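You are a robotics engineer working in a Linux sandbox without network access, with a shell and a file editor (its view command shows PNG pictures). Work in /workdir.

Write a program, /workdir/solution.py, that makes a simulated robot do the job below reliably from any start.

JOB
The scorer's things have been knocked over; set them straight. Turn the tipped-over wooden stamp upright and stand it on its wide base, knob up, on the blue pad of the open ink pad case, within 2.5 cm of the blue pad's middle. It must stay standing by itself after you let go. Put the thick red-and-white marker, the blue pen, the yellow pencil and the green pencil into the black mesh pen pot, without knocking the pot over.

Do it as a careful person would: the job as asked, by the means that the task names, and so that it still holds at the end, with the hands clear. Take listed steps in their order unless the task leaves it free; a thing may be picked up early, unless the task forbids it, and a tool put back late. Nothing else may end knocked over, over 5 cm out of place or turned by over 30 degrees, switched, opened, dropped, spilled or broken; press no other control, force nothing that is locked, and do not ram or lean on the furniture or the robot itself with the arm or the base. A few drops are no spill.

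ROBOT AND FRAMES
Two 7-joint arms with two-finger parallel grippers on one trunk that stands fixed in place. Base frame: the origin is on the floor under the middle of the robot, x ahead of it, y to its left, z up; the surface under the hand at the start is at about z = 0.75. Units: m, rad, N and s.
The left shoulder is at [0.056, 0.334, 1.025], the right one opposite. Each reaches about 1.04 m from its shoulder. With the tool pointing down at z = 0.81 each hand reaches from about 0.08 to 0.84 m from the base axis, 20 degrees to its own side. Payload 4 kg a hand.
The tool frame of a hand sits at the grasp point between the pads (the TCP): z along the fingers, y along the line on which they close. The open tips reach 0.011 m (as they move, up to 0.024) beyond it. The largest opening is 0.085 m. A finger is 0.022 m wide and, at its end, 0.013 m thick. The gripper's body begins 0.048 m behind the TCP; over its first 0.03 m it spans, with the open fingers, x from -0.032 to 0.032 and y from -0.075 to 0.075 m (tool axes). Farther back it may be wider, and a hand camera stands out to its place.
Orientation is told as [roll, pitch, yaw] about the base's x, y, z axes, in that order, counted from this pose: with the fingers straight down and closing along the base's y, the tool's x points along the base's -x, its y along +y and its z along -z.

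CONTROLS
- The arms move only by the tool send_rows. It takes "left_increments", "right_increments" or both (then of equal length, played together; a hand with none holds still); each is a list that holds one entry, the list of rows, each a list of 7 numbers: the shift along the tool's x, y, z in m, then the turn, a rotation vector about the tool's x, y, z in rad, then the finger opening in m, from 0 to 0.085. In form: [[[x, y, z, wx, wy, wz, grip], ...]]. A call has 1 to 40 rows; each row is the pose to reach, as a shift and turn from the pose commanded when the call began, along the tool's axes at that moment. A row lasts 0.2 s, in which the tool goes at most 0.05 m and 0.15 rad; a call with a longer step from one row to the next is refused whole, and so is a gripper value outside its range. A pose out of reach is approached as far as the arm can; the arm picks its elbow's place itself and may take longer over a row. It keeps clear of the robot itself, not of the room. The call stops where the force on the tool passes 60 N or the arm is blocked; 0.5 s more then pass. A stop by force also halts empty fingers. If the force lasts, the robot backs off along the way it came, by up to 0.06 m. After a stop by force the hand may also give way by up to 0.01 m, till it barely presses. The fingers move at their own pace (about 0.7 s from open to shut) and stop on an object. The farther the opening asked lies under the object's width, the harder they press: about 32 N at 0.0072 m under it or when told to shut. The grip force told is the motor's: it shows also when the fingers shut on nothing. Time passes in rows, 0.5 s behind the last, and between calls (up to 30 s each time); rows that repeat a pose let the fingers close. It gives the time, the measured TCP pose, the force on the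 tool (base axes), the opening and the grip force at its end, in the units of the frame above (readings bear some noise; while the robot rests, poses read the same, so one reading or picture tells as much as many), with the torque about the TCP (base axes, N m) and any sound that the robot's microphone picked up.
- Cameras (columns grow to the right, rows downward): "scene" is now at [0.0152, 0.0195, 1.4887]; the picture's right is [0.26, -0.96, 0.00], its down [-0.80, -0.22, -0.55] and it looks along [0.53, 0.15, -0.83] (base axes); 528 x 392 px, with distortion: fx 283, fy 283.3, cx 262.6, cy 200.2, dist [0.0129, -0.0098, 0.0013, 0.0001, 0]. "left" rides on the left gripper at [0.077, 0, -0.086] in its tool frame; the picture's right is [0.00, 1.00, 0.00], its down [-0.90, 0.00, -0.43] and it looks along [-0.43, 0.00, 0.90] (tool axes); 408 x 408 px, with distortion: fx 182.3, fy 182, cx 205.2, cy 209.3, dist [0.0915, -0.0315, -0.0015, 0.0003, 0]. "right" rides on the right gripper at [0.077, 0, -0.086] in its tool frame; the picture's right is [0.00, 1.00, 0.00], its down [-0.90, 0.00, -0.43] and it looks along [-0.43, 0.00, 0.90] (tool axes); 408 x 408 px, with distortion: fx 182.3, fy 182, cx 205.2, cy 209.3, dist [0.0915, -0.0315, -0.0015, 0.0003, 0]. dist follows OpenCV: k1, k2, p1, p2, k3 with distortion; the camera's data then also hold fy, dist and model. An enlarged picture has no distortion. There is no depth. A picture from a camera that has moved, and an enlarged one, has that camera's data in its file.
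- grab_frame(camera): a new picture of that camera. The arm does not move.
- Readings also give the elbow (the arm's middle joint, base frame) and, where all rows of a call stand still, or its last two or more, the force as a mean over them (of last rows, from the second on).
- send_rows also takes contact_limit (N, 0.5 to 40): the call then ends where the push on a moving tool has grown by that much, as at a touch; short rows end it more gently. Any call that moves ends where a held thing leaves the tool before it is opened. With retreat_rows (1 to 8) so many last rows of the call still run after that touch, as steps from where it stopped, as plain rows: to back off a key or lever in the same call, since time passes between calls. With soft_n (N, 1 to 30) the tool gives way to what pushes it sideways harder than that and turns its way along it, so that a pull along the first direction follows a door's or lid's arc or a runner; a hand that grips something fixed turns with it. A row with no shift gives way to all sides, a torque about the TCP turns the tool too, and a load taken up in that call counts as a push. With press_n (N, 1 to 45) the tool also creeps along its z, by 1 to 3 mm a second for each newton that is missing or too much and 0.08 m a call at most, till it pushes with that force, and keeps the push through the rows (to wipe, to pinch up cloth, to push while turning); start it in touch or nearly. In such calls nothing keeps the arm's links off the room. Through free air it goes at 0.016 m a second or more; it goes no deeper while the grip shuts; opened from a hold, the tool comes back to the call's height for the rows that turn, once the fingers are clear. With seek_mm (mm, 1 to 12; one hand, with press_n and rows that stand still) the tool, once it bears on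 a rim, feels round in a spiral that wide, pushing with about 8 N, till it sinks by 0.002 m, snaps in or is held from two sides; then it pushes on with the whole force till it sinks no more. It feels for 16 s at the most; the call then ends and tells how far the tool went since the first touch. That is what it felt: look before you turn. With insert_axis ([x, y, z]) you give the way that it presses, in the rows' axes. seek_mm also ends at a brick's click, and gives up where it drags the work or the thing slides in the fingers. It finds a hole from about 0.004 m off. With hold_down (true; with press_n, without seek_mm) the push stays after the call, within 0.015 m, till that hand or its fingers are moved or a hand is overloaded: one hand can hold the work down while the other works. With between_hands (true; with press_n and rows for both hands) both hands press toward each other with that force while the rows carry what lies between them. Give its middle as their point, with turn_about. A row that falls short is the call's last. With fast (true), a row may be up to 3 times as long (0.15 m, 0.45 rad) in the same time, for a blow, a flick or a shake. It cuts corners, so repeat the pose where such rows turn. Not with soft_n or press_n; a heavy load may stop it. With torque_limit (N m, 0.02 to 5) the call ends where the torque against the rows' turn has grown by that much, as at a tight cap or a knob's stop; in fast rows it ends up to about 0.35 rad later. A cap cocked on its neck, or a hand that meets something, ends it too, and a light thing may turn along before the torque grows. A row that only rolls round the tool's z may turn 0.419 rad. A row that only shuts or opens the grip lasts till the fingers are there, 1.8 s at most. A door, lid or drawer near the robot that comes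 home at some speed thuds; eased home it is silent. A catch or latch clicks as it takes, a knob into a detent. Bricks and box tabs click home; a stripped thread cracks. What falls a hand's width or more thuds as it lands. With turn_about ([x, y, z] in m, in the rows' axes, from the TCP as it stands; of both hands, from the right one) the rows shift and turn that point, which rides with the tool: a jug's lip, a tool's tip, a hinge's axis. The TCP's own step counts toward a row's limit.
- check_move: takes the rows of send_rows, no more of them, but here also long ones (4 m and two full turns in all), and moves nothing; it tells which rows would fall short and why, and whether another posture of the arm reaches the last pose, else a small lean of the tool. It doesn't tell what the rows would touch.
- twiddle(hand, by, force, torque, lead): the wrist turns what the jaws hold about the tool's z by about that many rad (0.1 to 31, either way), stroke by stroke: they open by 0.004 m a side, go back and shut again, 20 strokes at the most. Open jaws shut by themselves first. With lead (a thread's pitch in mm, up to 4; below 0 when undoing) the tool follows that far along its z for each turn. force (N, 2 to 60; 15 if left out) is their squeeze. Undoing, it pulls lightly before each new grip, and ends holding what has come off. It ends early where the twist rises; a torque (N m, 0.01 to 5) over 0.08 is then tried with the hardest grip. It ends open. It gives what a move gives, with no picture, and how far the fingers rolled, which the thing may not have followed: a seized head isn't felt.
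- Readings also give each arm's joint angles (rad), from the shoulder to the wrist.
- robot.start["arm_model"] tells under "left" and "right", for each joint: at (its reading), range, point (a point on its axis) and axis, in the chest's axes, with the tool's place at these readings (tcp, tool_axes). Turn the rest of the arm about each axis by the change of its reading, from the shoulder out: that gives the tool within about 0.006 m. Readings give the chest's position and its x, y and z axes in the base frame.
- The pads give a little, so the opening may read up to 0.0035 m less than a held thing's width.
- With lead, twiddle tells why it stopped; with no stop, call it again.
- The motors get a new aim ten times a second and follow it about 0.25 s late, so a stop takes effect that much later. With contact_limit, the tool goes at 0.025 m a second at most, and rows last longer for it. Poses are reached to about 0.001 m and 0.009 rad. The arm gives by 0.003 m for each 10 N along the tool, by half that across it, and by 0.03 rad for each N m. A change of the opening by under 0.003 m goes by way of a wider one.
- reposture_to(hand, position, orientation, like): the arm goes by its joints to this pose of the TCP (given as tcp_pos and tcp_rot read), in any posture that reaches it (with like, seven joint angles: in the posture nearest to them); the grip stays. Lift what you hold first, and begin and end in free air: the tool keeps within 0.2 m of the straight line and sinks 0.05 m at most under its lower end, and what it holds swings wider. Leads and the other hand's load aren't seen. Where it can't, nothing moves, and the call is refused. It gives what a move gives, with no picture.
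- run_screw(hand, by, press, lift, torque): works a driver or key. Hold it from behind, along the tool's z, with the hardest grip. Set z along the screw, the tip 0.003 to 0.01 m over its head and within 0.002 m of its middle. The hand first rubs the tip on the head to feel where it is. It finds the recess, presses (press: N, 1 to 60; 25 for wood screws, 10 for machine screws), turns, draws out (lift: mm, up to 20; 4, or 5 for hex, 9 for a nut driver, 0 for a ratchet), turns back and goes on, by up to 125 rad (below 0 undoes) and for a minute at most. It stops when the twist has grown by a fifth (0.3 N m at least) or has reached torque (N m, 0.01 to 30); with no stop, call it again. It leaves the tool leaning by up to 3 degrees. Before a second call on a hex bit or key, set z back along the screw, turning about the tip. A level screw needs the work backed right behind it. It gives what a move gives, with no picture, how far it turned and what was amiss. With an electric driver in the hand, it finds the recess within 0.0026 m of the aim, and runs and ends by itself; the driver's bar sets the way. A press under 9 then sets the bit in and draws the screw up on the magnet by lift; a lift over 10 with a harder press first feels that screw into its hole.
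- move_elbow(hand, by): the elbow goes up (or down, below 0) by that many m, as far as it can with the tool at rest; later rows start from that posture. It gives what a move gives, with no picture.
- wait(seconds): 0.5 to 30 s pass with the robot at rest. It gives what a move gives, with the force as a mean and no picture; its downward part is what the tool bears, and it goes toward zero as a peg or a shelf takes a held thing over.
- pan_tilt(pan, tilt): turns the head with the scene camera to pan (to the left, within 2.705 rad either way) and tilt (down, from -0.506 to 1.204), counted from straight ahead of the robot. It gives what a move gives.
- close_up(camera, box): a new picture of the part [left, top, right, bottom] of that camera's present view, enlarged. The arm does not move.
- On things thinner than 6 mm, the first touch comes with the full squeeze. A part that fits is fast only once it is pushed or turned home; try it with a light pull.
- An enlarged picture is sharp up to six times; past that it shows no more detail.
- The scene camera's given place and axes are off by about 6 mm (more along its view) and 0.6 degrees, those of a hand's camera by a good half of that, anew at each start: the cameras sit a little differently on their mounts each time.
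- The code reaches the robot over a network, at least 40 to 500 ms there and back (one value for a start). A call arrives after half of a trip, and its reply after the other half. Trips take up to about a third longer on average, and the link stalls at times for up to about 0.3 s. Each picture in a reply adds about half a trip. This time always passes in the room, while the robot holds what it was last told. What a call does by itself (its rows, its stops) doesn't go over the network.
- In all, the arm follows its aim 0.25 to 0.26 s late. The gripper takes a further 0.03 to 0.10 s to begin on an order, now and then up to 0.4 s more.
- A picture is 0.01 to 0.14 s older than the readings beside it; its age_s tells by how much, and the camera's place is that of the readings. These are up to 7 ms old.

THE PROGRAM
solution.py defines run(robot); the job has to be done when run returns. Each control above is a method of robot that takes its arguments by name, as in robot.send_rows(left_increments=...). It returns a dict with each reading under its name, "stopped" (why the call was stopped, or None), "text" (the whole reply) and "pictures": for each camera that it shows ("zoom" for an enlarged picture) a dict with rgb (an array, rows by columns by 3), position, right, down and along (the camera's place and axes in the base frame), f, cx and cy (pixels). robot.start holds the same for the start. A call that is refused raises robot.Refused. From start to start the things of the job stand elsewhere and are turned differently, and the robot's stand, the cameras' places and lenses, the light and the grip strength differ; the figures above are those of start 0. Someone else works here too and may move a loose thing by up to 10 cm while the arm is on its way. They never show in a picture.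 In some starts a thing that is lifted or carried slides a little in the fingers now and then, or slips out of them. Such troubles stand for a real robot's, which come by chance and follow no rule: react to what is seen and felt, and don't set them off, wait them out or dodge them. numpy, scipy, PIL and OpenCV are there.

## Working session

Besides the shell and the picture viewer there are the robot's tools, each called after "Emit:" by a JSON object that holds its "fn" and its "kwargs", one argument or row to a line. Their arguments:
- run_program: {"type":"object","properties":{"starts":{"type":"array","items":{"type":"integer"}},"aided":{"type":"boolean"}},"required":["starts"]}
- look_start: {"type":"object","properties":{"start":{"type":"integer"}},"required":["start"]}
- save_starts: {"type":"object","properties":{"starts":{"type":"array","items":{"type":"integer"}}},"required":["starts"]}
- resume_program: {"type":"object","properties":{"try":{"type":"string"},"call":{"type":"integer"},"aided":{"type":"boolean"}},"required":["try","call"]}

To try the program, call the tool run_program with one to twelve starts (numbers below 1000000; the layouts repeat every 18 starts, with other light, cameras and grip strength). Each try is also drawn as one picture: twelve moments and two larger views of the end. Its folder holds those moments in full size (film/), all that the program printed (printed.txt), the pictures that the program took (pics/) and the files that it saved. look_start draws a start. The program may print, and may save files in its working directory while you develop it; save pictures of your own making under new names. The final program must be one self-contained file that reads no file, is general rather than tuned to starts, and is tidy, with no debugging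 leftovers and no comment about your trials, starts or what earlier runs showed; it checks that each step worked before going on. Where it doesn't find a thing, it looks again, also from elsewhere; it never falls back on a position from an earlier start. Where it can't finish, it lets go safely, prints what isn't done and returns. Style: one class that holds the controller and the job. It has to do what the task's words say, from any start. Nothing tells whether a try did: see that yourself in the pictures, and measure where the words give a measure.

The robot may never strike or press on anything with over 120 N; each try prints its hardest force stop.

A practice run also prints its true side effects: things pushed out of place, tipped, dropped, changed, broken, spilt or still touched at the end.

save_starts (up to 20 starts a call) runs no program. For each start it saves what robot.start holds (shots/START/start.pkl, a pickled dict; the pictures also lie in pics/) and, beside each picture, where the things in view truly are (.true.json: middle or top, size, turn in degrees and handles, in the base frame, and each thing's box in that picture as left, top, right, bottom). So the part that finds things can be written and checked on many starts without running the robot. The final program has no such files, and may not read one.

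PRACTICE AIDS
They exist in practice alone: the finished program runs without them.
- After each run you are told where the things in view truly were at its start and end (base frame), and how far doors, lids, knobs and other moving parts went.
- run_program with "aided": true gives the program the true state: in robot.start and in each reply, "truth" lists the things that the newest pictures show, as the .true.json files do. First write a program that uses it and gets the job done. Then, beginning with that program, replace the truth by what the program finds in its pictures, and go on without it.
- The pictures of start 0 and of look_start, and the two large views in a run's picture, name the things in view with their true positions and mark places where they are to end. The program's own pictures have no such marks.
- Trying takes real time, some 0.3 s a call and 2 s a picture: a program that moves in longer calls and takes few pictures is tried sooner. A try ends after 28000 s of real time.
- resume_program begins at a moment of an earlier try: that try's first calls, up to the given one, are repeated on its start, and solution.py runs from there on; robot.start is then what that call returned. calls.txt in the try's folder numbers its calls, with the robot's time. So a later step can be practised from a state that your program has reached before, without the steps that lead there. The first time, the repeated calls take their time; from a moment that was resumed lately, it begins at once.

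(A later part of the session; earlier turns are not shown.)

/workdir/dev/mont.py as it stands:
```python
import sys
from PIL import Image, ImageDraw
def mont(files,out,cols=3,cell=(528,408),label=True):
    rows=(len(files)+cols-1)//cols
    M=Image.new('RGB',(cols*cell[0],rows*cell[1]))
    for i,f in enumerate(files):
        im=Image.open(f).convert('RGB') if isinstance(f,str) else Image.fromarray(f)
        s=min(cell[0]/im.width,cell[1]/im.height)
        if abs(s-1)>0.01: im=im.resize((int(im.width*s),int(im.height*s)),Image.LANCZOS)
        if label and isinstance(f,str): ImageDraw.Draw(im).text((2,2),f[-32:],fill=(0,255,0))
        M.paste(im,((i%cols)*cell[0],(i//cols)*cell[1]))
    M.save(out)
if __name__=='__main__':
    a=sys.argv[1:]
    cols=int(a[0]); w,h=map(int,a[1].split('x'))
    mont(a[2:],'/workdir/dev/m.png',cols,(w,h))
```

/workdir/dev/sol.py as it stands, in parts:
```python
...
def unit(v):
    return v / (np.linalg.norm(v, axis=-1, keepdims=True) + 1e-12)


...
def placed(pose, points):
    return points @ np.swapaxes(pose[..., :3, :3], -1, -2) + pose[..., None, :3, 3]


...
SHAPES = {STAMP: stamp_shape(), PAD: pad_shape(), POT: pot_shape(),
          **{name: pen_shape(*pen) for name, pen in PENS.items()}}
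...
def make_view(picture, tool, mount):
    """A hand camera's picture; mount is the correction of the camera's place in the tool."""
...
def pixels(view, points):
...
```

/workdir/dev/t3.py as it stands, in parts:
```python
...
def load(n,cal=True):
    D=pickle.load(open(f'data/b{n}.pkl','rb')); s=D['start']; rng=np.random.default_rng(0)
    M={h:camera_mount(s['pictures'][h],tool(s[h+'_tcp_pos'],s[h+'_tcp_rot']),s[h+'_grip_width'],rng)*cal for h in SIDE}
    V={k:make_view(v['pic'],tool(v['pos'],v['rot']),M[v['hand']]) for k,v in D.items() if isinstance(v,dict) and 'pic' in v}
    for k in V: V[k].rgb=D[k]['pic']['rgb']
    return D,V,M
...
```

```bash
cd /workdir; head -230 runs/012_start9/log.txt | cut -c1-170
```

```text
  0   0.0  mount {'left': array([ 1.6, -0.5, -1.6]), 'right': array([-1.7,  3.3, -2.5])}
  0   0.0  survey
  0   0.0   reposture left
  1   8.1   reposture = True
  1   8.1   reposture right
  2  17.4   reposture = True
  3  17.4   look left [0, 0, 240, 240]
  4  17.4   look left [168, 0, 408, 240]
  5  17.4   look right [0, 0, 240, 240]
  6  17.4   look right [168, 0, 408, 240]
  6  17.4   spot ink pad True 0.72 [ 0.518 -0.049  0.765] tilt 0 err [-1 -1  1] ttilt None 1s
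  6  17.4   spot pen pot True 0.68 [ 0.47  -0.345  0.799] tilt 0 err [-2 -1  0] ttilt 0 4s
  6  17.4   spot stamp True 0.81 [0.598 0.109 0.767] tilt 89 err [-2 -1  1] ttilt 89 11s
  6  17.4   spot marker True 0.92 [0.572 0.519 0.759] tilt 90 err [ 0 -2  0] ttilt 0 3s
  6  17.4   spot blue pen True 0.94 [0.634 0.356 0.755] tilt 90 err [0 0 0] ttilt 0 3s
  6  17.4   spot yellow pencil True 0.69 [ 0.66  -0.345  0.754] tilt 90 err [-1  3  0] ttilt 0 4s
  6  17.4   spot green pencil True 0.99 [ 0.579 -0.365  0.754] tilt 90 err [-2 -2  0] ttilt 0 1s
  6  17.4  put_away stamp
  9  53.0   look left [104, 20, 304, 220]
  9  53.0   spot stamp True 0.94 [0.599 0.111 0.766] tilt 91 err [-1  1  0] ttilt 89 4s
 11  60.8   PLAN stamp right 0.5  39@109->52@-71 open 0.055 at [0.61  0.081 0.777] to [ 0.514 -0.037  0.836]
 11  60.8   pick
 14  70.6    look right None
 14  70.6    refine stamp 0.59 d [-0. -1. -0.] [0.599 0.11  0.766] tilt 91 err [-1  0  0] ttilt 89
 15  72.3    fingers 0.0 -> 0.0305 tcp [0.611 0.081 0.775]
 16  74.3   pick = True
 16  74.3   deliver
 17  79.5    line_up
 18  79.5     look right None
 18  79.5     refine_held d [ 0.4 -1.8 -2.8] [-2. -2.  1.] 0.57 [ 0.517 -0.044  0.846] tilt 3 err [-1  3  1] ttilt 2
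 18  79.5     spot ink pad True 0.80 [ 0.517 -0.044  0.765] tilt 0 err [-2  4  1] ttilt None 0s
 18  79.5    line_up = True
 19  83.0    line_up
 20  83.0     look right None
 20  83.0     refine_held d [-1.1  0.   1.3] [ 1. -0.  1.] 0.53 [ 0.518 -0.045  0.816] tilt 1 err [-1  2  1] ttilt 4
 20  83.0     spot ink pad True 0.69 [ 0.517 -0.044  0.765] tilt 0 err [-2  4  1] ttilt None 0s
 20  83.0    line_up = True
 21  85.3    STOP stopped in row 7 (right hand): the force on the tool changed by as much as was asked; the commanded pose now l
 21  85.3    follow short by [ 1. -0.  9.] 0.00 rad w 0.0305 F [0.4, -0.7, -0.3]
 21  85.3   deliver = True
 22  86.5   fingers 0.06 -> 0.0599 tcp [ 0.514 -0.035  0.834]
 23  88.3   check_pad
 26  93.7    look right [104, 20, 304, 220]
 26  93.7    spot ink pad True 0.75 [ 0.518 -0.049  0.765] tilt 0 err [-1 -1  1] ttilt None 0s
 26  93.7    spot stamp False 0.30 [ 0.518 -0.044  0.805] tilt 0 err [-1  3  2] ttilt 0 3s
 26  93.7  put_away stamp
 26  93.7   survey
 29 101.4    look left [0, 0, 240, 240]
 30 101.4    look left [168, 0, 408, 240]
 31 101.4    look right [0, 0, 240, 240]
 32 101.4    look right [168, 0, 408, 240]
 32 101.4    spot ink pad True 0.75 [ 0.519 -0.05   0.765] tilt 0 err [ 0 -2  1] ttilt None 0s
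 32 101.4    spot pen pot True 0.75 [ 0.471 -0.344  0.799] tilt 0 err [-1  0  0] ttilt 0 0s
 32 101.4    spot stamp True 0.54 [ 0.517 -0.041  0.804] tilt 0 err [-2  6  1] ttilt 0 10s
 32 101.4    spot marker True 0.78 [0.573 0.519 0.759] tilt 90 err [ 1 -2  0] ttilt 0 3s
 32 101.4    spot blue pen True 0.97 [0.633 0.356 0.755] tilt 90 err [-1  0  0] ttilt 0 0s
 32 101.4    spot yellow pencil True 0.78 [ 0.663 -0.347  0.754] tilt 90 err [2 1 0] ttilt 0 2s
 32 101.4    spot green pencil True 0.98 [ 0.58  -0.365  0.754] tilt 90 err [-1 -2  0] ttilt 0 0s
 35 122.6   look right [104, 20, 304, 220]
 35 122.6   spot stamp True 0.47 [ 0.531 -0.043  0.787] tilt 109 err [ 12   4 -16] ttilt 0 3s
 36 122.6   PLAN stamp right 6.1 RELOC 19@-162->19@-81 open 0.084 at [ 0.511 -0.05   0.812] to [ 0.603 -0.237  0.798]
 36 122.6   pick
 39 135.5    look right None
 39 135.5    refine stamp 0.56 d [-9. -3. -0.] [ 0.522 -0.045  0.787] tilt 109 err [  3   2 -16] ttilt 0
 39 135.5   pick = False
 40 136.9   fingers 0.084 -> 0.0847 tcp [ 0.51  -0.049  0.808]
 41 138.7  put_away stamp
 43 140.9   look right [104, 20, 304, 220]
 43 140.9   spot stamp True 0.46 [ 0.531 -0.043  0.787] tilt 110 err [ 12   4 -16] ttilt 0 3s
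 44 140.9   PLAN stamp right 6.2 RELOC 20@-163->20@-14 open 0.084 at [ 0.511 -0.049  0.813] to [0.558 0.059 0.798]
 44 140.9   pick
 47 153.5    look right None
 47 153.5    refine stamp 0.53 d [-10.  -3.  -0.] [ 0.522 -0.045  0.787] tilt 109 err [  3   2 -16] ttilt 0
 47 153.5   pick = False
 48 154.7   fingers 0.084 -> 0.0847 tcp [ 0.51  -0.049  0.808]
 49 156.5  put_away stamp
 51 158.7   look right [104, 20, 304, 220]
 51 158.7   spot stamp False 0.42 [ 0.531 -0.043  0.787] tilt 110 err [ 12   4 -16] ttilt 0 3s
 51 158.7   survey
 54 166.7    look left [0, 0, 240, 240]
 55 166.7    look left [168, 0, 408, 240]
 56 166.7    look right [0, 0, 240, 240]
 57 166.7    look right [168, 0, 408, 240]
 57 166.7    spot ink pad True 0.81 [ 0.517 -0.044  0.765] tilt 0 err [-2  4  1] ttilt None 0s
 57 166.7    spot pen pot True 0.71 [ 0.47  -0.345  0.799] tilt 0 err [-2 -1  0] ttilt 0 0s
 57 166.7    spot stamp True 0.57 [ 0.516 -0.06   0.781] tilt 90 err [ -3 -13 -22] ttilt 0 16s
 57 166.7    spot marker True 0.90 [0.571 0.523 0.759] tilt 90 err [-1  2  0] ttilt 0 0s
 57 166.7    spot blue pen True 1.00 [0.634 0.357 0.755] tilt 90 err [0 1 0] ttilt 0 0s
 57 166.7    spot yellow pencil True 0.64 [ 0.66  -0.345  0.754] tilt 90 err [-1  3  0] ttilt 0 5s
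 57 166.7    spot green pencil True 1.00 [ 0.58  -0.367  0.754] tilt 90 err [-1 -4  0] ttilt 0 1s
 60 195.7   look right [104, 20, 304, 220]
 60 195.7   spot stamp True 0.47 [ 0.532 -0.043  0.787] tilt 109 err [ 13   4 -16] ttilt 0 4s
 61 195.7   PLAN stamp right 6.2 RELOC 19@-163->19@-29 open 0.084 at [ 0.511 -0.05   0.812] to [0.515 0.083 0.798]
 61 195.7   pick
 64 209.5    look right None
 64 209.5    refine stamp 0.54 d [-10.  -2.   0.] [ 0.522 -0.045  0.787] tilt 109 err [  3   2 -16] ttilt 0
 64 209.5   pick = False
 65 210.9   fingers 0.084 -> 0.0847 tcp [ 0.51  -0.049  0.808]
 66 212.7  put_away stamp
 68 214.9   look right [104, 20, 304, 220]
 68 214.9   spot stamp False 0.41 [ 0.532 -0.043  0.787] tilt 109 err [ 13   4 -16] ttilt 0 5s
 68 214.9   survey
 71 228.2    look left [0, 0, 240, 240]
 72 228.2    look left [168, 0, 408, 240]
 73 228.2    look right [0, 0, 240, 240]
 74 228.2    look right [168, 0, 408, 240]
 74 228.2    spot ink pad True 0.81 [ 0.518 -0.044  0.765] tilt 0 err [-1  4  1] ttilt None 0s
 74 228.2    spot pen pot True 0.78 [ 0.472 -0.344  0.799] tilt 0 err [0 0 0] ttilt 0 0s
 74 228.2    spot stamp False  13s
 74 228.2    spot marker True 0.90 [0.572 0.523 0.759] tilt 90 err [0 2 0] ttilt 0 0s
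 74 228.2    spot blue pen True 0.97 [0.636 0.357 0.755] tilt 90 err [2 1 0] ttilt 0 0s
 74 228.2    spot yellow pencil True 0.65 [ 0.663 -0.343  0.754] tilt 90 err [2 5 0] ttilt 0 4s
 74 228.2    spot green pencil True 0.82 [ 0.577 -0.359  0.754] tilt 90 err [-4  4  0] ttilt 0 0s
 74 228.2   survey
 77 253.6    look left [0, 0, 240, 240]
 78 253.6    look left [168, 0, 408, 240]
 79 253.6    look right [0, 0, 240, 240]
 80 253.6    look right [168, 0, 408, 240]
 80 253.6    spot ink pad True 0.74 [ 0.518 -0.049  0.765] tilt 0 err [-1 -1  1] ttilt None 0s
 80 253.6    spot pen pot True 0.62 [ 0.47  -0.345  0.799] tilt 0 err [-2 -1  0] ttilt 0 0s
 80 253.6    spot stamp True 0.54 [ 0.829 -0.219  0.773] tilt 107 err [ 310 -172  -30] ttilt 0 14s
 80 253.6    spot marker True 0.91 [0.572 0.52  0.759] tilt 90 err [ 0 -1  0] ttilt 0 0s
 80 253.6    spot blue pen True 0.90 [0.635 0.356 0.755] tilt 90 err [1 0 0] ttilt 0 0s
 80 253.6    spot yellow pencil True 0.69 [ 0.66  -0.347  0.754] tilt 90 err [-1  1  0] ttilt 0 5s
 80 253.6    spot green pencil True 0.99 [ 0.58  -0.367  0.754] tilt 90 err [-1 -4  0] ttilt 0 0s
 83 279.9   look right [104, 20, 304, 220]
 83 279.9   spot stamp False -0.02 [ 0.829 -0.219  0.773] tilt 107 err [ 310 -172  -30] ttilt 0 1s
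 83 279.9   survey
 86 285.9    look left [0, 0, 240, 240]
 87 285.9    look left [168, 0, 408, 240]
 88 285.9    look right [0, 0, 240, 240]
 89 285.9    look right [168, 0, 408, 240]
 89 285.9    spot ink pad True 0.76 [ 0.519 -0.051  0.765] tilt 0 err [ 0 -3  1] ttilt None 0s
 89 285.9    spot pen pot True 0.83 [ 0.471 -0.344  0.799] tilt 0 err [-1  0  0] ttilt 0 0s
 89 285.9    spot stamp True 0.54 [ 0.516 -0.042  0.804] tilt 0 err [-3  5  1] ttilt 0 11s
 89 285.9    spot marker True 0.78 [0.573 0.518 0.759] tilt 90 err [ 1 -3  0] ttilt 0 3s
 89 285.9    spot blue pen True 0.82 [0.634 0.355 0.755] tilt 90 err [ 0 -1  0] ttilt 0 2s
 89 285.9    spot yellow pencil True 0.81 [ 0.662 -0.349  0.754] tilt 90 err [ 1 -1  0] ttilt 0 2s
 89 285.9    spot green pencil True 0.98 [ 0.58  -0.365  0.754] tilt 90 err [-1 -2  0] ttilt 0 0s
 92 310.9   look right [104, 20, 304, 220]
 92 310.9   spot stamp True 0.47 [ 0.532 -0.043  0.787] tilt 110 err [ 13   4 -16] ttilt 0 3s
 93 310.9   PLAN stamp right 6.2 RELOC 20@-162->20@84 open 0.084 at [ 0.511 -0.05   0.812] to [0.614 0.092 0.798]
 93 310.9   pick
 96 324.0    look right None
 96 324.0    refine stamp 0.56 d [-10.  -3.  -0.] [ 0.521 -0.045  0.787] tilt 109 err [  2   2 -16] ttilt 0
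 96 324.0   pick = False
 97 325.3   fingers 0.084 -> 0.0847 tcp [ 0.511 -0.05   0.809]
 98 327.1  put_away stamp
100 329.6   look right [104, 20, 304, 220]
100 329.6   spot stamp False 0.43 [ 0.532 -0.043  0.787] tilt 110 err [ 13   4 -16] ttilt 0 3s
100 329.6   survey
103 337.6    look left [0, 0, 240, 240]
104 337.6    look left [168, 0, 408, 240]
105 337.6    look right [0, 0, 240, 240]
106 337.6    look right [168, 0, 408, 240]
106 337.6    spot ink pad True 0.74 [ 0.518 -0.043  0.765] tilt 0 err [-1  5  1] ttilt None 0s
106 337.6    spot pen pot True 0.72 [ 0.469 -0.345  0.799] tilt 0 err [-3 -1  0] ttilt 0 0s
106 337.6    spot stamp True 0.58 [ 0.516 -0.061  0.781] tilt 90 err [ -3 -14 -22] ttilt 0 10s
106 337.6    spot marker True 0.90 [0.571 0.522 0.76 ] tilt 89 err [-1  1  1] ttilt 0 0s
106 337.6    spot blue pen True 1.00 [0.635 0.356 0.755] tilt 90 err [1 0 0] ttilt 0 0s
106 337.6    spot yellow pencil True 0.65 [ 0.66  -0.344  0.754] tilt 90 err [-1  4  0] ttilt 0 4s
106 337.6    spot green pencil True 1.00 [ 0.579 -0.366  0.754] tilt 90 err [-2 -3  0] ttilt 0 0s
109 359.0   look right [104, 20, 304, 220]
109 359.0   spot stamp True 0.45 [ 0.531 -0.042  0.787] tilt 109 err [ 12   5 -16] ttilt 0 3s
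110 359.0   PLAN stamp right 6.1 RELOC 19@-161->19@-93 open 0.084 at [ 0.51  -0.049  0.812] to [ 0.604 -0.239  0.798]
110 359.0   pick
113 372.3    look right None
113 372.3    refine stamp 0.55 d [-10.  -2.   0.] [ 0.521 -0.045  0.787] tilt 110 err [  2   2 -16] ttilt 0
113 372.3   pick = False
114 373.5   fingers 0.084 -> 0.0847 tcp [ 0.51  -0.05   0.808]
115 375.3  put_away stamp
117 377.6   look right [104, 20, 304, 220]
117 377.6   spot stamp False 0.42 [ 0.531 -0.042  0.787] tilt 109 err [ 12   5 -16] ttilt 0 4s
117 377.6   survey
120 389.1    look left [0, 0, 240, 240]
121 389.1    look left [168, 0, 408, 240]
122 389.1    look right [0, 0, 240, 240]
123 389.1    look right [168, 0, 408, 240]
123 389.1    spot ink pad True 0.78 [ 0.517 -0.043  0.765] tilt 0 err [-2  5  1] ttilt None 0s
123 389.1    spot pen pot True 0.79 [ 0.472 -0.344  0.799] tilt 0 err [0 0 0] ttilt 0 0s
123 389.1    spot stamp False  11s
123 389.1    spot marker True 0.87 [0.571 0.521 0.759] tilt 90 err [-1  0  0] ttilt 0 0s
123 389.1    spot blue pen True 0.93 [0.636 0.357 0.755] tilt 90 err [2 1 0] ttilt 0 0s
123 389.1    spot yellow pencil True 0.69 [ 0.662 -0.345  0.755] tilt 90 err [1 3 1] ttilt 0 5s
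123 389.1    spot green pencil True 0.78 [ 0.578 -0.36   0.754] tilt 90 err [-3  3  0] ttilt 0 0s
123 389.1   survey
126 413.9    look left [0, 0, 240, 240]
127 413.9    look left [168, 0, 408, 240]
128 413.9    look right [0, 0, 240, 240]
129 413.9    look right [168, 0, 408, 240]
129 413.9    spot ink pad True 0.77 [ 0.518 -0.049  0.765] tilt 0 err [-1 -1  1] ttilt None 0s
129 413.9    spot pen pot True 0.73 [ 0.47  -0.345  0.799] tilt 0 err [-2 -1  0] ttilt 0 0s
129 413.9    spot stamp False  13s
129 413.9    spot marker True 0.91 [0.572 0.519 0.759] tilt 90 err [ 0 -2  0] ttilt 0 0s
129 413.9    spot blue pen True 0.92 [0.635 0.356 0.755] tilt 90 err [1 0 0] ttilt 0 0s
129 413.9    spot yellow pencil True 0.72 [ 0.659 -0.346  0.754] tilt 90 err [-2  2  0] ttilt 0 0s
129 413.9    spot green pencil True 0.99 [ 0.58  -0.367  0.754] tilt 90 err [-1 -4  0] ttilt 0 0s
129 413.9   survey
132 433.6    look left [0, 0, 240, 240]
133 433.6    look left [168, 0, 408, 240]
134 433.6    look right [0, 0, 240, 240]
135 433.6    look right [168, 0, 408, 240]
135 433.6    spot ink pad True 0.71 [ 0.519 -0.051  0.765] tilt 0 err [ 0 -3  1] ttilt None 0s
135 433.6    spot pen pot True 0.81 [ 0.471 -0.345  0.799] tilt 0 err [-1 -1  0] ttilt 0 0s
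135 433.6    spot stamp True 0.55 [ 0.513 -0.044  0.789] tilt 106 err [ -6   3 -14] ttilt 0 12s
135 433.6    spot marker True 0.78 [0.573 0.518 0.759] tilt 90 err [ 1 -3  0] ttilt 0 4s
135 433.6    spot blue pen True 0.93 [0.632 0.356 0.755] tilt 90 err [-2  0  0] ttilt 0 0s
135 433.6    spot yellow pencil True 0.74 [ 0.663 -0.34   0.754] tilt 90 err [2 8 0] ttilt 0 0s
135 433.6    spot green pencil True 0.98 [ 0.58  -0.365  0.754] tilt 90 err [-1 -2  0] ttilt 0 0s
138 457.2   look right [104, 20, 304, 220]
138 457.2   spot stamp True 0.46 [ 0.531 -0.043  0.787] tilt 109 err [ 12   4 -16] ttilt 0 3s
139 457.2   PLAN stamp right 6.1 RELOC 19@-161->19@101 open 0.084 at [ 0.51  -0.05   0.812] to [0.527 0.086 0.798]
139 457.2   pick
142 470.7    look right None
142 470.7    refine stamp 0.57 d [-10.  -0.   0.] [ 0.521 -0.045  0.787] tilt 109 err [  2   2 -16] ttilt 0
142 470.7   pick = False
143 472.0   fingers 0.084 -> 0.0847 tcp [ 0.509 -0.05   0.809]
144 473.8  put_away stamp
146 476.0   look right [104, 20, 304, 220]
146 476.0   spot stamp True 0.46 [ 0.495 -0.055  0.792] tilt 100 err [-24  -8 -11] ttilt 0 3s
148 483.4   PLAN stamp left 0.6  48@18->52@19 open 0.055 at [ 0.463 -0.065  0.798] to [ 0.508 -0.055  0.836]
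148 483.4   pick
151 496.4    look left None
151 496.4    refine stamp 0.40 d [13.  7.  1.] [ 0.509 -0.048  0.787] tilt 109 err [-10  -1 -16] ttilt 0
151 496.4   pick = False
152 497.6   fingers 0.055 -> 0.055 tcp [ 0.463 -0.067  0.797]
153 499.4  put_away marker
155 504.0   look left [104, 20, 304, 220]
155 504.0   spot marker True 0.98 [0.571 0.52  0.759] tilt 90 err [-1 -1  0] ttilt 0 0s
156 504.0   PLAN marker left 1.6  36@-39->54@-88 open 0.040 at [0.536 0.548 0.777] to [ 0.471 -0.335  0.874]
```

View /workdir/runs/012_start9/film.png

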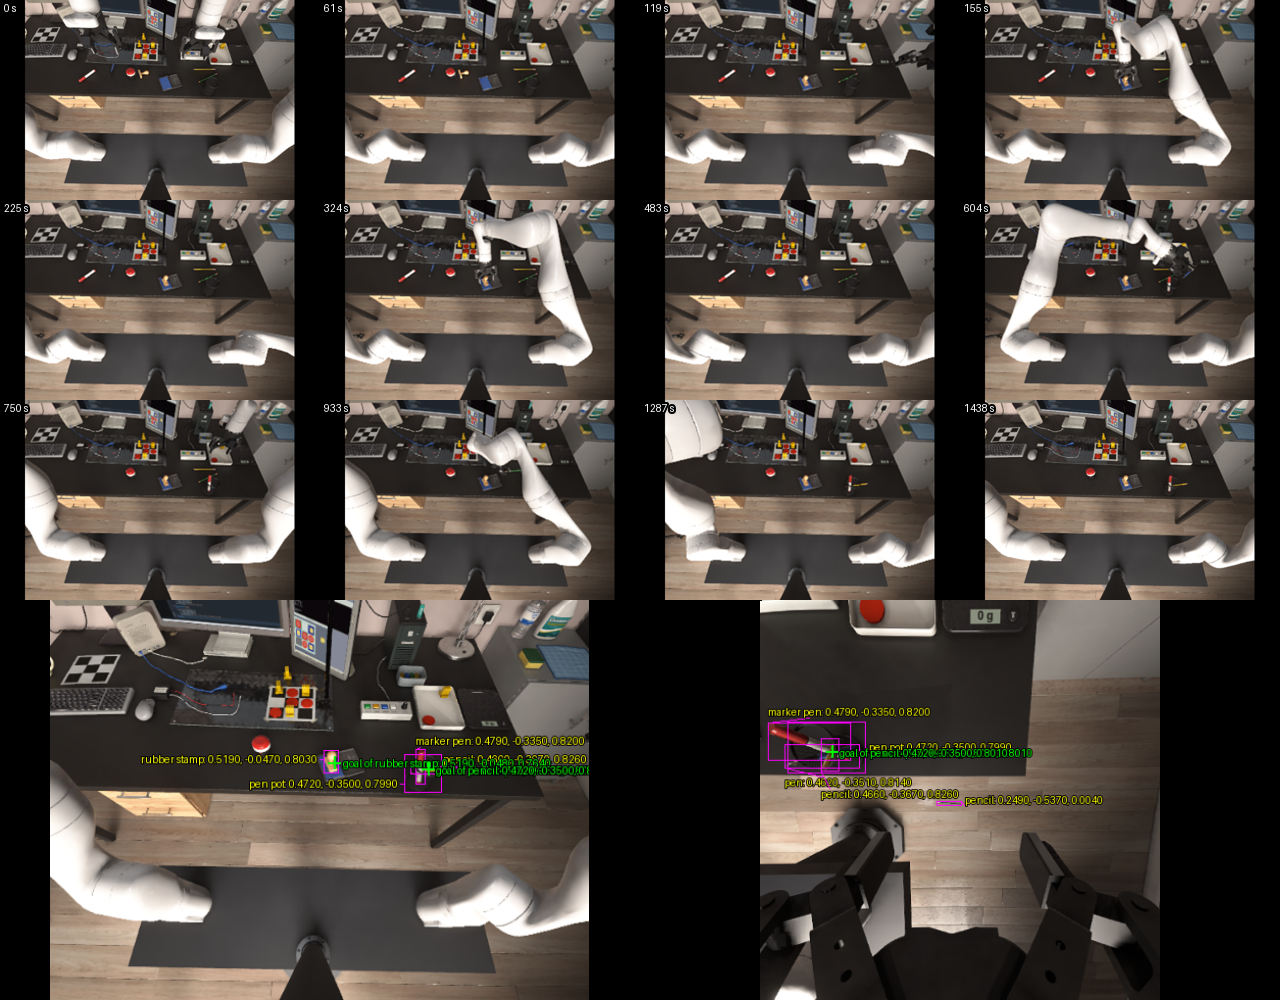

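```bash
cd /workdir && tail -n +230 runs/012_start9/log.txt | grep -v -E 'look (left|right) \[(0|168)' | awk '/survey/{s=1;print;next} s&&/spot/{next} {s=0;print}' | cut -c1-170 | head -190
```

```text
156 504.0   PLAN marker left 1.6  36@-39->54@-88 open 0.040 at [0.536 0.548 0.777] to [ 0.471 -0.335  0.874]
156 504.0   pick
158 512.5    STOP stopped in row 17 (left hand): the force on the tool changed by as much as was asked; the commanded pose now l
158 512.5    follow short by [ 1. -2. 18.] 0.01 rad w 0.0404 F [-0.1, -0.8, 0.7]
158 512.5   pick = False
159 513.3   fingers 0.04 -> 0.0404 tcp [0.537 0.546 0.791]
160 515.1  put_away marker
162 517.8   look left [104, 20, 304, 220]
162 517.8   spot marker True 0.99 [0.497 0.551 0.759] tilt 90 err [-1  1  0] ttilt 0 1s
163 517.8   PLAN marker left 1.6  36@-39->59@-112 open 0.040 at [0.462 0.579 0.777] to [ 0.48  -0.32   0.873]
163 517.8   pick
165 528.7    STOP stopped in row 22 (left hand): the force on the tool changed by as much as was asked; the commanded pose now l
165 528.7    follow short by [-1.  0.  1.] 0.00 rad w 0.0395 F [-0.1, 0.2, 0.3]
167 530.3    look left None
167 530.3    refine marker 0.99 d [ 2. -2.  1.] [0.5   0.549 0.76 ] tilt 91 err [ 2 -1  1] ttilt 0
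168 531.9    fingers 0.0 -> 0.0199 tcp [0.461 0.579 0.777]
169 533.9   pick = True
169 533.9   deliver
171 544.7    line_up
172 544.7     look left None
172 544.7     refine_held d [ 2.3 -0.3 -1.7] [-3. -1. -0.] 0.84 [ 0.477 -0.33   0.93 ] tilt 4 err [ 0  2 -3] ttilt 95
172 544.7     spot pen pot True 0.61 [ 0.47  -0.342  0.799] tilt 0 err [-2  2  0] ttilt 0 0s
172 544.7    line_up = True
173 547.7    line_up
174 547.7     look left None
174 547.7     refine_held d [-0.7 -0.1 -0.8] [-1. -0.  1.] 0.83 [ 0.477 -0.331  0.917] tilt 5 err [ 1  3 -2] ttilt 98
174 547.7     spot pen pot True 0.62 [ 0.47  -0.342  0.799] tilt 0 err [-2  2  0] ttilt 0 0s
174 547.7    line_up = True
175 553.7   deliver = True
176 554.7   fingers 0.04 -> 0.0398 tcp [ 0.48  -0.318  0.876]
177 556.3   check_pot {'marker'}
180 564.3    look right [104, 20, 304, 220]
180 564.3    spot pen pot True 0.48 [ 0.471 -0.344  0.799] tilt 0 err [-1  0  0] ttilt 0 1s
180 564.3    search_in_pot marker 0.78 [ 0.473 -0.331  0.831] tilt 22 err [-4 -3 11] ttilt 109
180 564.3   potted {'marker'}
180 564.3  put_away blue pen
183 572.4   look left [104, 20, 304, 220]
183 572.4   spot blue pen True 0.91 [0.633 0.356 0.755] tilt 90 err [-1  0  0] ttilt 0 0s
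184 572.4   PLAN blue pen left 5.7  20@-5->65@-102 open 0.032 at [0.59  0.36  0.778] to [ 0.476 -0.345  0.902]
184 572.4   pick
186 582.4    STOP stopped in row 22 (left hand): the force on the tool changed by as much as was asked; the commanded pose now l
186 582.4    follow short by [ 1. -0.  2.] 0.00 rad w 0.0315 F [-0.7, -0.4, 0.4]
188 584.0    look left None
188 584.0    refine blue pen 0.78 d [-2. -1. -0.] [0.631 0.354 0.755] tilt 90 err [-3 -2  0] ttilt 0
189 585.5    fingers 0.0 -> 0.0091 tcp [0.591 0.36  0.777]
190 587.5   pick = True
190 587.5   deliver
192 597.1    line_up
193 597.1     look left None
193 597.1     refine_held d [ 2.7 -2.3 -1.1] [-3.  1. -2.] 0.98 [ 0.458 -0.368  0.986] tilt 11 err [0 2 1] ttilt 85
193 597.1     spot pen pot False 0.01 [ 0.471 -0.344  0.799] tilt 0 err [-1  0  0] ttilt 0 0s
193 597.1    line_up = False
196 601.9    line_up
197 601.9     look left None
197 601.9     refine_held d [-0.6 -0.8  0.6] [ 1. -1. -0.] 0.98 [ 0.437 -0.364  0.983] tilt 13 err [-2  1  1] ttilt 87
197 601.9     spot pen pot False 0.00 [ 0.471 -0.344  0.799] tilt 0 err [-1  0  0] ttilt 0 0s
197 601.9    line_up = False
200 610.1    line_up
201 610.1     look left None
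201 610.1     refine_held d [0.  1.1 0.5] [3. 0. 2.] 0.89 [ 0.478 -0.381  0.982] tilt 13 err [-1  0  0] ttilt 94
201 610.1     spot pen pot False 0.00 [ 0.471 -0.344  0.799] tilt 0 err [-1  0  0] ttilt 0 0s
201 610.1    line_up = False
203 612.3    check left hand would fall short: row 20, 21, 22, 23, 24, 25 (row 20: joint 7 at its end (1 is at the shoulder); short by 0.006 m and 0.122 rad; another post
208 629.2    line_up
209 629.2     look left None
209 629.2     refine_held d [-0.1  0.8  0.4] [-0.  0.  0.] 0.97 [ 0.475 -0.372  0.985] tilt 7 err [0 0 1] ttilt 85
209 629.2     spot pen pot False 0.00 [ 0.471 -0.344  0.799] tilt 0 err [-1  0  0] ttilt 0 0s
209 629.2    line_up = False
214 648.8    STOP stopped in row 28 (left hand): the force on the tool changed by as much as was asked; the commanded pose now l
214 648.8    follow short by [0. 0. 9.] 0.00 rad w 0.0091 F [0.4, -0.1, 0.0]
214 648.8   deliver = True
215 649.8   fingers 0.032 -> 0.0321 tcp [0.634 0.042 0.777]
216 651.6   check_pot {'blue pen', 'marker'}
221 665.3    look right [104, 20, 304, 220]
221 665.3    spot pen pot True 0.55 [ 0.471 -0.344  0.799] tilt 0 err [-1  0  0] ttilt 0 0s
221 665.3    search_in_pot blue pen 0.24 [ 0.447 -0.38   0.864] tilt 148 err [-201 -463  109] ttilt 0
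221 665.3    search_in_pot marker 0.77 [ 0.473 -0.332  0.827] tilt 22 err [-4 -4  7] ttilt 109
221 665.3   potted {'marker'}
221 665.3  put_away blue pen
224 674.5   look left [104, 20, 304, 220]
224 674.5   spot blue pen True 0.99 [0.648 0.083 0.755] tilt 90 err [0 0 0] ttilt 0 0s
226 681.6   PLAN blue pen right 1.9  36@70->51@95 open 0.032 at [0.631 0.034 0.777] to [ 0.486 -0.374  0.889]
226 681.6   pick
229 691.4    look right None
229 691.4    refine blue pen 0.95 d [-2. -1.  0.] [0.647 0.081 0.755] tilt 90 err [-1 -2  0] ttilt 0
230 693.1    fingers 0.0 -> 0.0092 tcp [0.624 0.037 0.777]
231 695.1   pick = True
231 695.1   deliver
233 703.8    line_up
234 703.8     look right None
234 703.8     refine_held d [3.5 4.  1. ] [0. 2. 2.] 0.95 [ 0.473 -0.348  0.982] tilt 3 err [-4 -2  0] ttilt 87
234 703.8     spot pen pot False 0.25 [ 0.471 -0.344  0.799] tilt 0 err [-1  0  0] ttilt 0 0s
234 703.8    line_up = False
237 708.0    line_up
238 708.0     look right None
238 708.0     refine_held d [-0.9  0.1  3.1] [ 4. -0.  0.] 0.95 [ 0.467 -0.346  0.981] tilt 4 err [-4  1 -2] ttilt 87
238 708.0     spot pen pot False 0.19 [ 0.471 -0.344  0.799] tilt 0 err [-1  0  0] ttilt 0 0s
238 708.0    line_up = False
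241 712.6    line_up
242 712.6     look right None
242 712.6     refine_held d [-2.7 -0.1  3.1] [ 6. -0. -0.] 0.92 [ 0.473 -0.365  0.983] tilt 9 err [-5  5 -2] ttilt 89
242 712.6     spot pen pot True 0.44 [ 0.472 -0.345  0.799] tilt 0 err [ 0 -1  0] ttilt 0 0s
242 712.6    line_up = True
243 718.2    line_up
244 718.2     look right None
244 718.2     refine_held d [ 0.9  0.1 -0.2] [-0. -0. -0.] 1.00 [ 0.476 -0.368  0.922] tilt 4 err [-5  4 -2] ttilt 83
244 718.2     spot pen pot True 0.50 [ 0.471 -0.345  0.799] tilt 0 err [-1 -1  0] ttilt 0 0s
244 718.2    line_up = True
245 720.5    STOP stopped in row 5 (right hand): the force on the tool changed by as much as was asked; the commanded pose now l
245 720.5    follow short by [-7. -3. 75.] 0.00 rad w 0.0092 F [-1.0, 0.9, 0.8]
248 724.4    line_up
249 724.4     look right None
249 724.4     refine_held d [ 0.5 -0.2 -0.4] [ 0. -1.  0.] 0.99 [ 0.476 -0.359  0.98 ] tilt 5 err [-5  4 -3] ttilt 80
249 724.4     spot pen pot True 0.43 [ 0.472 -0.345  0.799] tilt 0 err [ 0 -1  0] ttilt 0 0s
249 724.4    line_up = True
250 729.5    line_up
251 729.5     look right None
251 729.5     refine_held d [ 0.2 -0.3 -0.3] [-0.  0. -0.] 0.99 [ 0.481 -0.358  0.919] tilt 4 err [-5  3 -3] ttilt 80
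251 729.5     spot pen pot True 0.53 [ 0.472 -0.345  0.799] tilt 0 err [ 0 -1  0] ttilt 0 0s
251 729.5    line_up = True
252 735.4   deliver = True
253 736.6   fingers 0.032 -> 0.0321 tcp [ 0.49  -0.372  0.896]
254 738.4   check_pot {'blue pen', 'marker'}
256 742.0    look right [104, 20, 304, 220]
256 742.0    spot pen pot True 0.53 [ 0.473 -0.347  0.799] tilt 0 err [-1  0  0] ttilt 0 0s
256 742.0    search_in_pot blue pen 0.85 [ 0.465 -0.348  0.823] tilt 31 err [1 0 9] ttilt 108
256 742.0    search_in_pot marker 0.63 [ 0.478 -0.334  0.823] tilt 24 err [-4 -3  3] ttilt 109
256 742.0   potted {'blue pen', 'marker'}
256 742.0  put_away yellow pencil
258 746.7   look right [104, 20, 304, 220]
258 746.7   spot yellow pencil True 0.91 [ 0.66  -0.345  0.754] tilt 90 err [-1  3  0] ttilt 0 0s
259 746.7   PLAN yellow pencil right 1.8  36@-88->58@53 open 0.030 at [ 0.658 -0.278  0.777] to [ 0.473 -0.376  0.915]
259 746.7   pick
261 758.8    STOP stopped in row 22 (right hand): the force on the tool changed by as much as was asked; the commanded pose now 
261 758.8    follow short by [0. 0. 2.] 0.01 rad w 0.0297 F [0.1, 0.4, 1.2]
263 760.4    look right None
263 760.4    refine yellow pencil 0.98 d [-0. -0.  0.] [ 0.66  -0.345  0.754] tilt 90 err [-1  3  0] ttilt 0
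264 762.1    fingers 0.0 -> 0.0074 tcp [ 0.658 -0.278  0.777]
265 764.1   pick = True
265 764.1   deliver
266 769.7    line_up
267 769.7     look right None
267 769.7     refine_held d [-3.   0.7  3.1] [-5.  0.  1.] 0.94 [ 0.484 -0.355  0.991] tilt 171 err [1 4 4] ttilt 94
267 769.7     spot pen pot False 0.14 [ 0.473 -0.347  0.799] tilt 0 err [-1  0  0] ttilt 0 1s
267 769.7    line_up = False
270 774.3    line_up
271 774.3     look right None
271 774.3     refine_held d [-2.5  0.7 -1.4] [-2. -0. -1.] 0.95 [ 0.492 -0.368  0.994] tilt 175 err [2 4 6] ttilt 88
271 774.3     spot pen pot False 0.22 [ 0.473 -0.347  0.799] tilt 0 err [-1  0  0] ttilt 0 1s
271 774.3    line_up = False
274 779.1    line_up
275 779.1     look right None
275 779.1     refine_held d [-0.  -0.7 -1.1] [ 1. -0.  1.] 0.99 [ 0.506 -0.359  0.991] tilt 176 err [1 4 7] ttilt 84
275 779.1     spot pen pot False 0.16 [ 0.473 -0.347  0.799] tilt 0 err [-1  0  0] ttilt 0 0s
275 779.1    line_up = False
278 784.0    line_up
279 784.0     look right None
279 784.0     refine_held d [ 1.9  0.4 -2. ] [ 1.  0. -0.] 0.99 [ 0.485 -0.383  0.989] tilt 171 err [-1  0  7] ttilt 93
279 784.0     spot pen pot True 0.46 [ 0.472 -0.347  0.799] tilt 0 err [-2  0  0] ttilt 0 0s
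279 784.0    line_up = True
280 789.1    line_up
281 789.1     look right None
281 789.1     refine_held d [-0.2  0.2  0.1] [-0. -0. -0.] 1.00 [ 0.487 -0.37   0.933] tilt 170 err [-1  1  7] ttilt 94
281 789.1     spot pen pot True 0.45 [ 0.471 -0.348  0.799] tilt 0 err [-3 -1  0] ttilt 0 1s
281 789.1    line_up = True
282 795.5   deliver = True
283 796.5   fingers 0.03 -> 0.0301 tcp [ 0.482 -0.387  0.913]
284 798.3   check_pot {'blue pen', 'marker', 'yellow pencil'}
287 803.9    look right [104, 20, 304, 220]
287 803.9    spot pen pot True 0.50 [ 0.473 -0.347  0.799] tilt 0 err [-1  0  0] ttilt 0 1s
287 803.9    search_in_pot blue pen 0.65 [ 0.459 -0.344  0.82 ] tilt 22 err [-5  4  6] ttilt 109
287 803.9    search_in_pot marker 0.65 [ 0.478 -0.334  0.822] tilt 22 err [-3 -3  2] ttilt 109
287 803.9    search_in_pot yellow pencil 0.87 [ 0.469 -0.374  0.832] tilt 155 err [-4 -8  5] ttilt 108
287 803.9   potted {'blue pen', 'marker', 'yellow pencil'}
287 803.9  put_away green pencil
289 811.4   look right [104, 20, 304, 220]
289 811.4   spot green pencil True 1.00 [ 0.578 -0.362  0.754] tilt 90 err [-3  1  0] ttilt 0 0s
290 811.4   PLAN green pencil right 2.7  30@119->55@-60 open 0.030 at [ 0.608 -0.418  0.778] to [ 0.485 -0.336  0.933]
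290 811.4   pick
293 825.6    STOP stopped in row 22 (right hand): the force on the tool changed by as much as was asked; the commanded pose now 
293 825.6    follow short by [1. 0. 2.] 0.00 rad w 0.0294 F [0.7, 1.0, 0.4]
295 827.2    look right None
295 827.2    refine green pencil 0.93 d [ 1. -0.  0.] [ 0.579 -0.363  0.754] tilt 90 err [-2  0  0] ttilt 0
296 828.9    fingers 0.0 -> 0.0069 tcp [ 0.609 -0.418  0.778]
297 830.8   pick = True
297 830.8   deliver
298 836.0    line_up
299 836.0     look right None
299 836.0     refine_held d [ 0.  -0.9 -2.8] [2. 1. 1.] 0.86 [ 0.493 -0.362  1.018] tilt 173 err [-3  2  1] ttilt 84
299 836.0     spot pen pot False -0.00 [ 0.473 -0.347  0.799] tilt 0 err [-1  0  0] ttilt 0 0s
```

```bash
cd /workdir && awk '$1>=299' runs/012_start9/log.txt | grep -v -E 'look (left|right) \[(0|168)' | awk '/survey/{s=1;print;next} s&&/spot/{next} {s=0;print}' | cut -c1-170 | head -50
cat > dev/vw.py <<'E'
import sys,pickle,glob; sys.path.insert(0,'/workdir/dev')
from sol import *
from mont import mont
def loadv(f):
    d=pickle.load(open(f,'rb')); v=make_view(d['pic'],d['tool'],d['mount']); v.rgb=d['pic']['rgb']; return d,v
def draw(v,poses={},s=1,gain=1.0):
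    im=cv2.resize(np.clip(v.rgb*gain,0,255).astype(np.uint8),None,fx=s,fy=s,interpolation=cv2.INTER_CUBIC).copy()
    for n,p in poses:
        m=SHAPES[n].marks; sight=unit(p[:3,3]-v.eye)@p[:3,:3]; w=np.abs(m[:,6:9]@sight)<0.3
        for q in pixels(v,placed(p,m[w,:3])):
            if np.abs(q).max()<3000: cv2.circle(im,tuple(np.rint((q+.5)*s-.5).astype(int).tolist()),0,(0,255,0))
    return im
if __name__=='__main__':
    run=sys.argv[1]; cols=int(sys.argv[2]); out=[]
    for n in sys.argv[3:]:
        d,v=loadv(glob.glob(f'/workdir/runs/{run}*/v{int(n):03d}.pkl')[0]); im=draw(v,[],1,1.3); cv2.putText(im,n,(2,12),0,0.45,(0,255,0)); out.append(im)
    mont(out,'/workdir/dev/m.png',cols,(408,408))
E
python3 dev/vw.py 012 4 18 26 172 193 234 242 267 287 299 281 180 14
```

```text
299 836.0     look right None
299 836.0     refine_held d [ 0.  -0.9 -2.8] [2. 1. 1.] 0.86 [ 0.493 -0.362  1.018] tilt 173 err [-3  2  1] ttilt 84
299 836.0     spot pen pot False -0.00 [ 0.473 -0.347  0.799] tilt 0 err [-1  0  0] ttilt 0 0s
299 836.0    line_up = False
302 841.4    line_up
303 841.4     look right None
303 841.4     refine_held d [ 3.7 -0.   2.1] [-2. -0. -0.] 0.88 [ 0.493 -0.36   1.011] tilt 177 err [-2  3 -4] ttilt 87
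303 841.4     spot pen pot False 0.00 [ 0.473 -0.347  0.799] tilt 0 err [-1  0  0] ttilt 0 0s
303 841.4    line_up = False
306 847.1    line_up
307 847.1     look right None
307 847.1     refine_held d [-5.1  0.   7.6] [-9.  0. -0.] 0.92 [ 0.49  -0.413  1.009] tilt 173 err [-2 -4 -5] ttilt 75
307 847.1     spot pen pot False 0.00 [ 0.473 -0.347  0.799] tilt 0 err [-1  0  0] ttilt 0 0s
307 847.1    line_up = False
310 852.7    line_up
311 852.7     look right None
311 852.7     refine_held d [-0.1 -0.4  0.1] [-0. -0.  0.] 0.77 [ 0.505 -0.378  1.014] tilt 169 err [-2 -5 -5] ttilt 71
311 852.7     spot pen pot False 0.19 [ 0.473 -0.347  0.799] tilt 0 err [-1  0  0] ttilt 0 0s
311 852.7    line_up = False
316 870.4    STOP stopped in row 26 (right hand): the force on the tool changed by as much as was asked; the commanded pose now 
316 870.4    follow short by [-1.  1. 16.] 0.00 rad w 0.0065 F [0.8, -0.1, 0.2]
316 870.4   deliver = True
317 871.4   fingers 0.03 -> 0.0298 tcp [ 0.604 -0.4    0.78 ]
318 873.2   check_pot {'blue pen', 'marker', 'yellow pencil', 'green pencil'}
320 877.4    look right [104, 20, 304, 220]
320 877.4    spot pen pot True 0.51 [ 0.473 -0.346  0.799] tilt 0 err [-1  1  0] ttilt 0 1s
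320 877.4    search_in_pot blue pen 0.82 [ 0.478 -0.37   0.824] tilt 11 err [ 14 -22  10] ttilt 109
320 877.4    search_in_pot marker 0.65 [ 0.478 -0.334  0.82 ] tilt 23 err [-3 -3  0] ttilt 109
320 877.4    search_in_pot yellow pencil 0.87 [ 0.468 -0.374  0.833] tilt 154 err [-5 -8  6] ttilt 108
320 877.4    search_in_pot green pencil 0.26 [ 0.469 -0.374  0.832] tilt 155 err [-4 -8  5] ttilt 108
320 877.4   potted {'blue pen', 'marker', 'yellow pencil'}
320 877.4  put_away green pencil
322 885.3   look right [104, 20, 304, 220]
322 885.3   spot green pencil True 0.57 [ 0.605 -0.334  0.754] tilt 90 err [ 1 -1  0] ttilt 18 1s
323 885.3   PLAN green pencil right 2.8  36@-90->38@61 open 0.030 at [ 0.606 -0.267  0.777] to [ 0.469 -0.348  0.936]
323 885.3   pick
325 898.8    STOP stopped in row 22 (right hand): the force on the tool changed by as much as was asked; the commanded pose now 
325 898.8    follow short by [ 0. -0.  2.] 0.00 rad w 0.0297 F [-0.3, 0.3, 0.4]
327 900.4    look right None
327 900.4    refine green pencil 0.88 d [-3. -5.  0.] [ 0.602 -0.339  0.754] tilt 90 err [-2 -6  0] ttilt 18
328 902.0    fingers 0.0 -> 0.0065 tcp [ 0.606 -0.267  0.777]
329 904.0   pick = True
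329 904.0   deliver
330 909.1    line_up
331 909.1     look right None
331 909.1     refine_held d [-3.3  1.1  2.9] [4. 1. 0.] 0.83 [ 0.495 -0.307  1.01 ] tilt 13 err [ 1  2 -5] ttilt 76
331 909.1     spot pen pot False 0.15 [ 0.473 -0.346  0.799] tilt 0 err [-1  1  0] ttilt 0 0s
331 909.1    line_up = False
334 914.1    line_up
335 914.1     look right None
```

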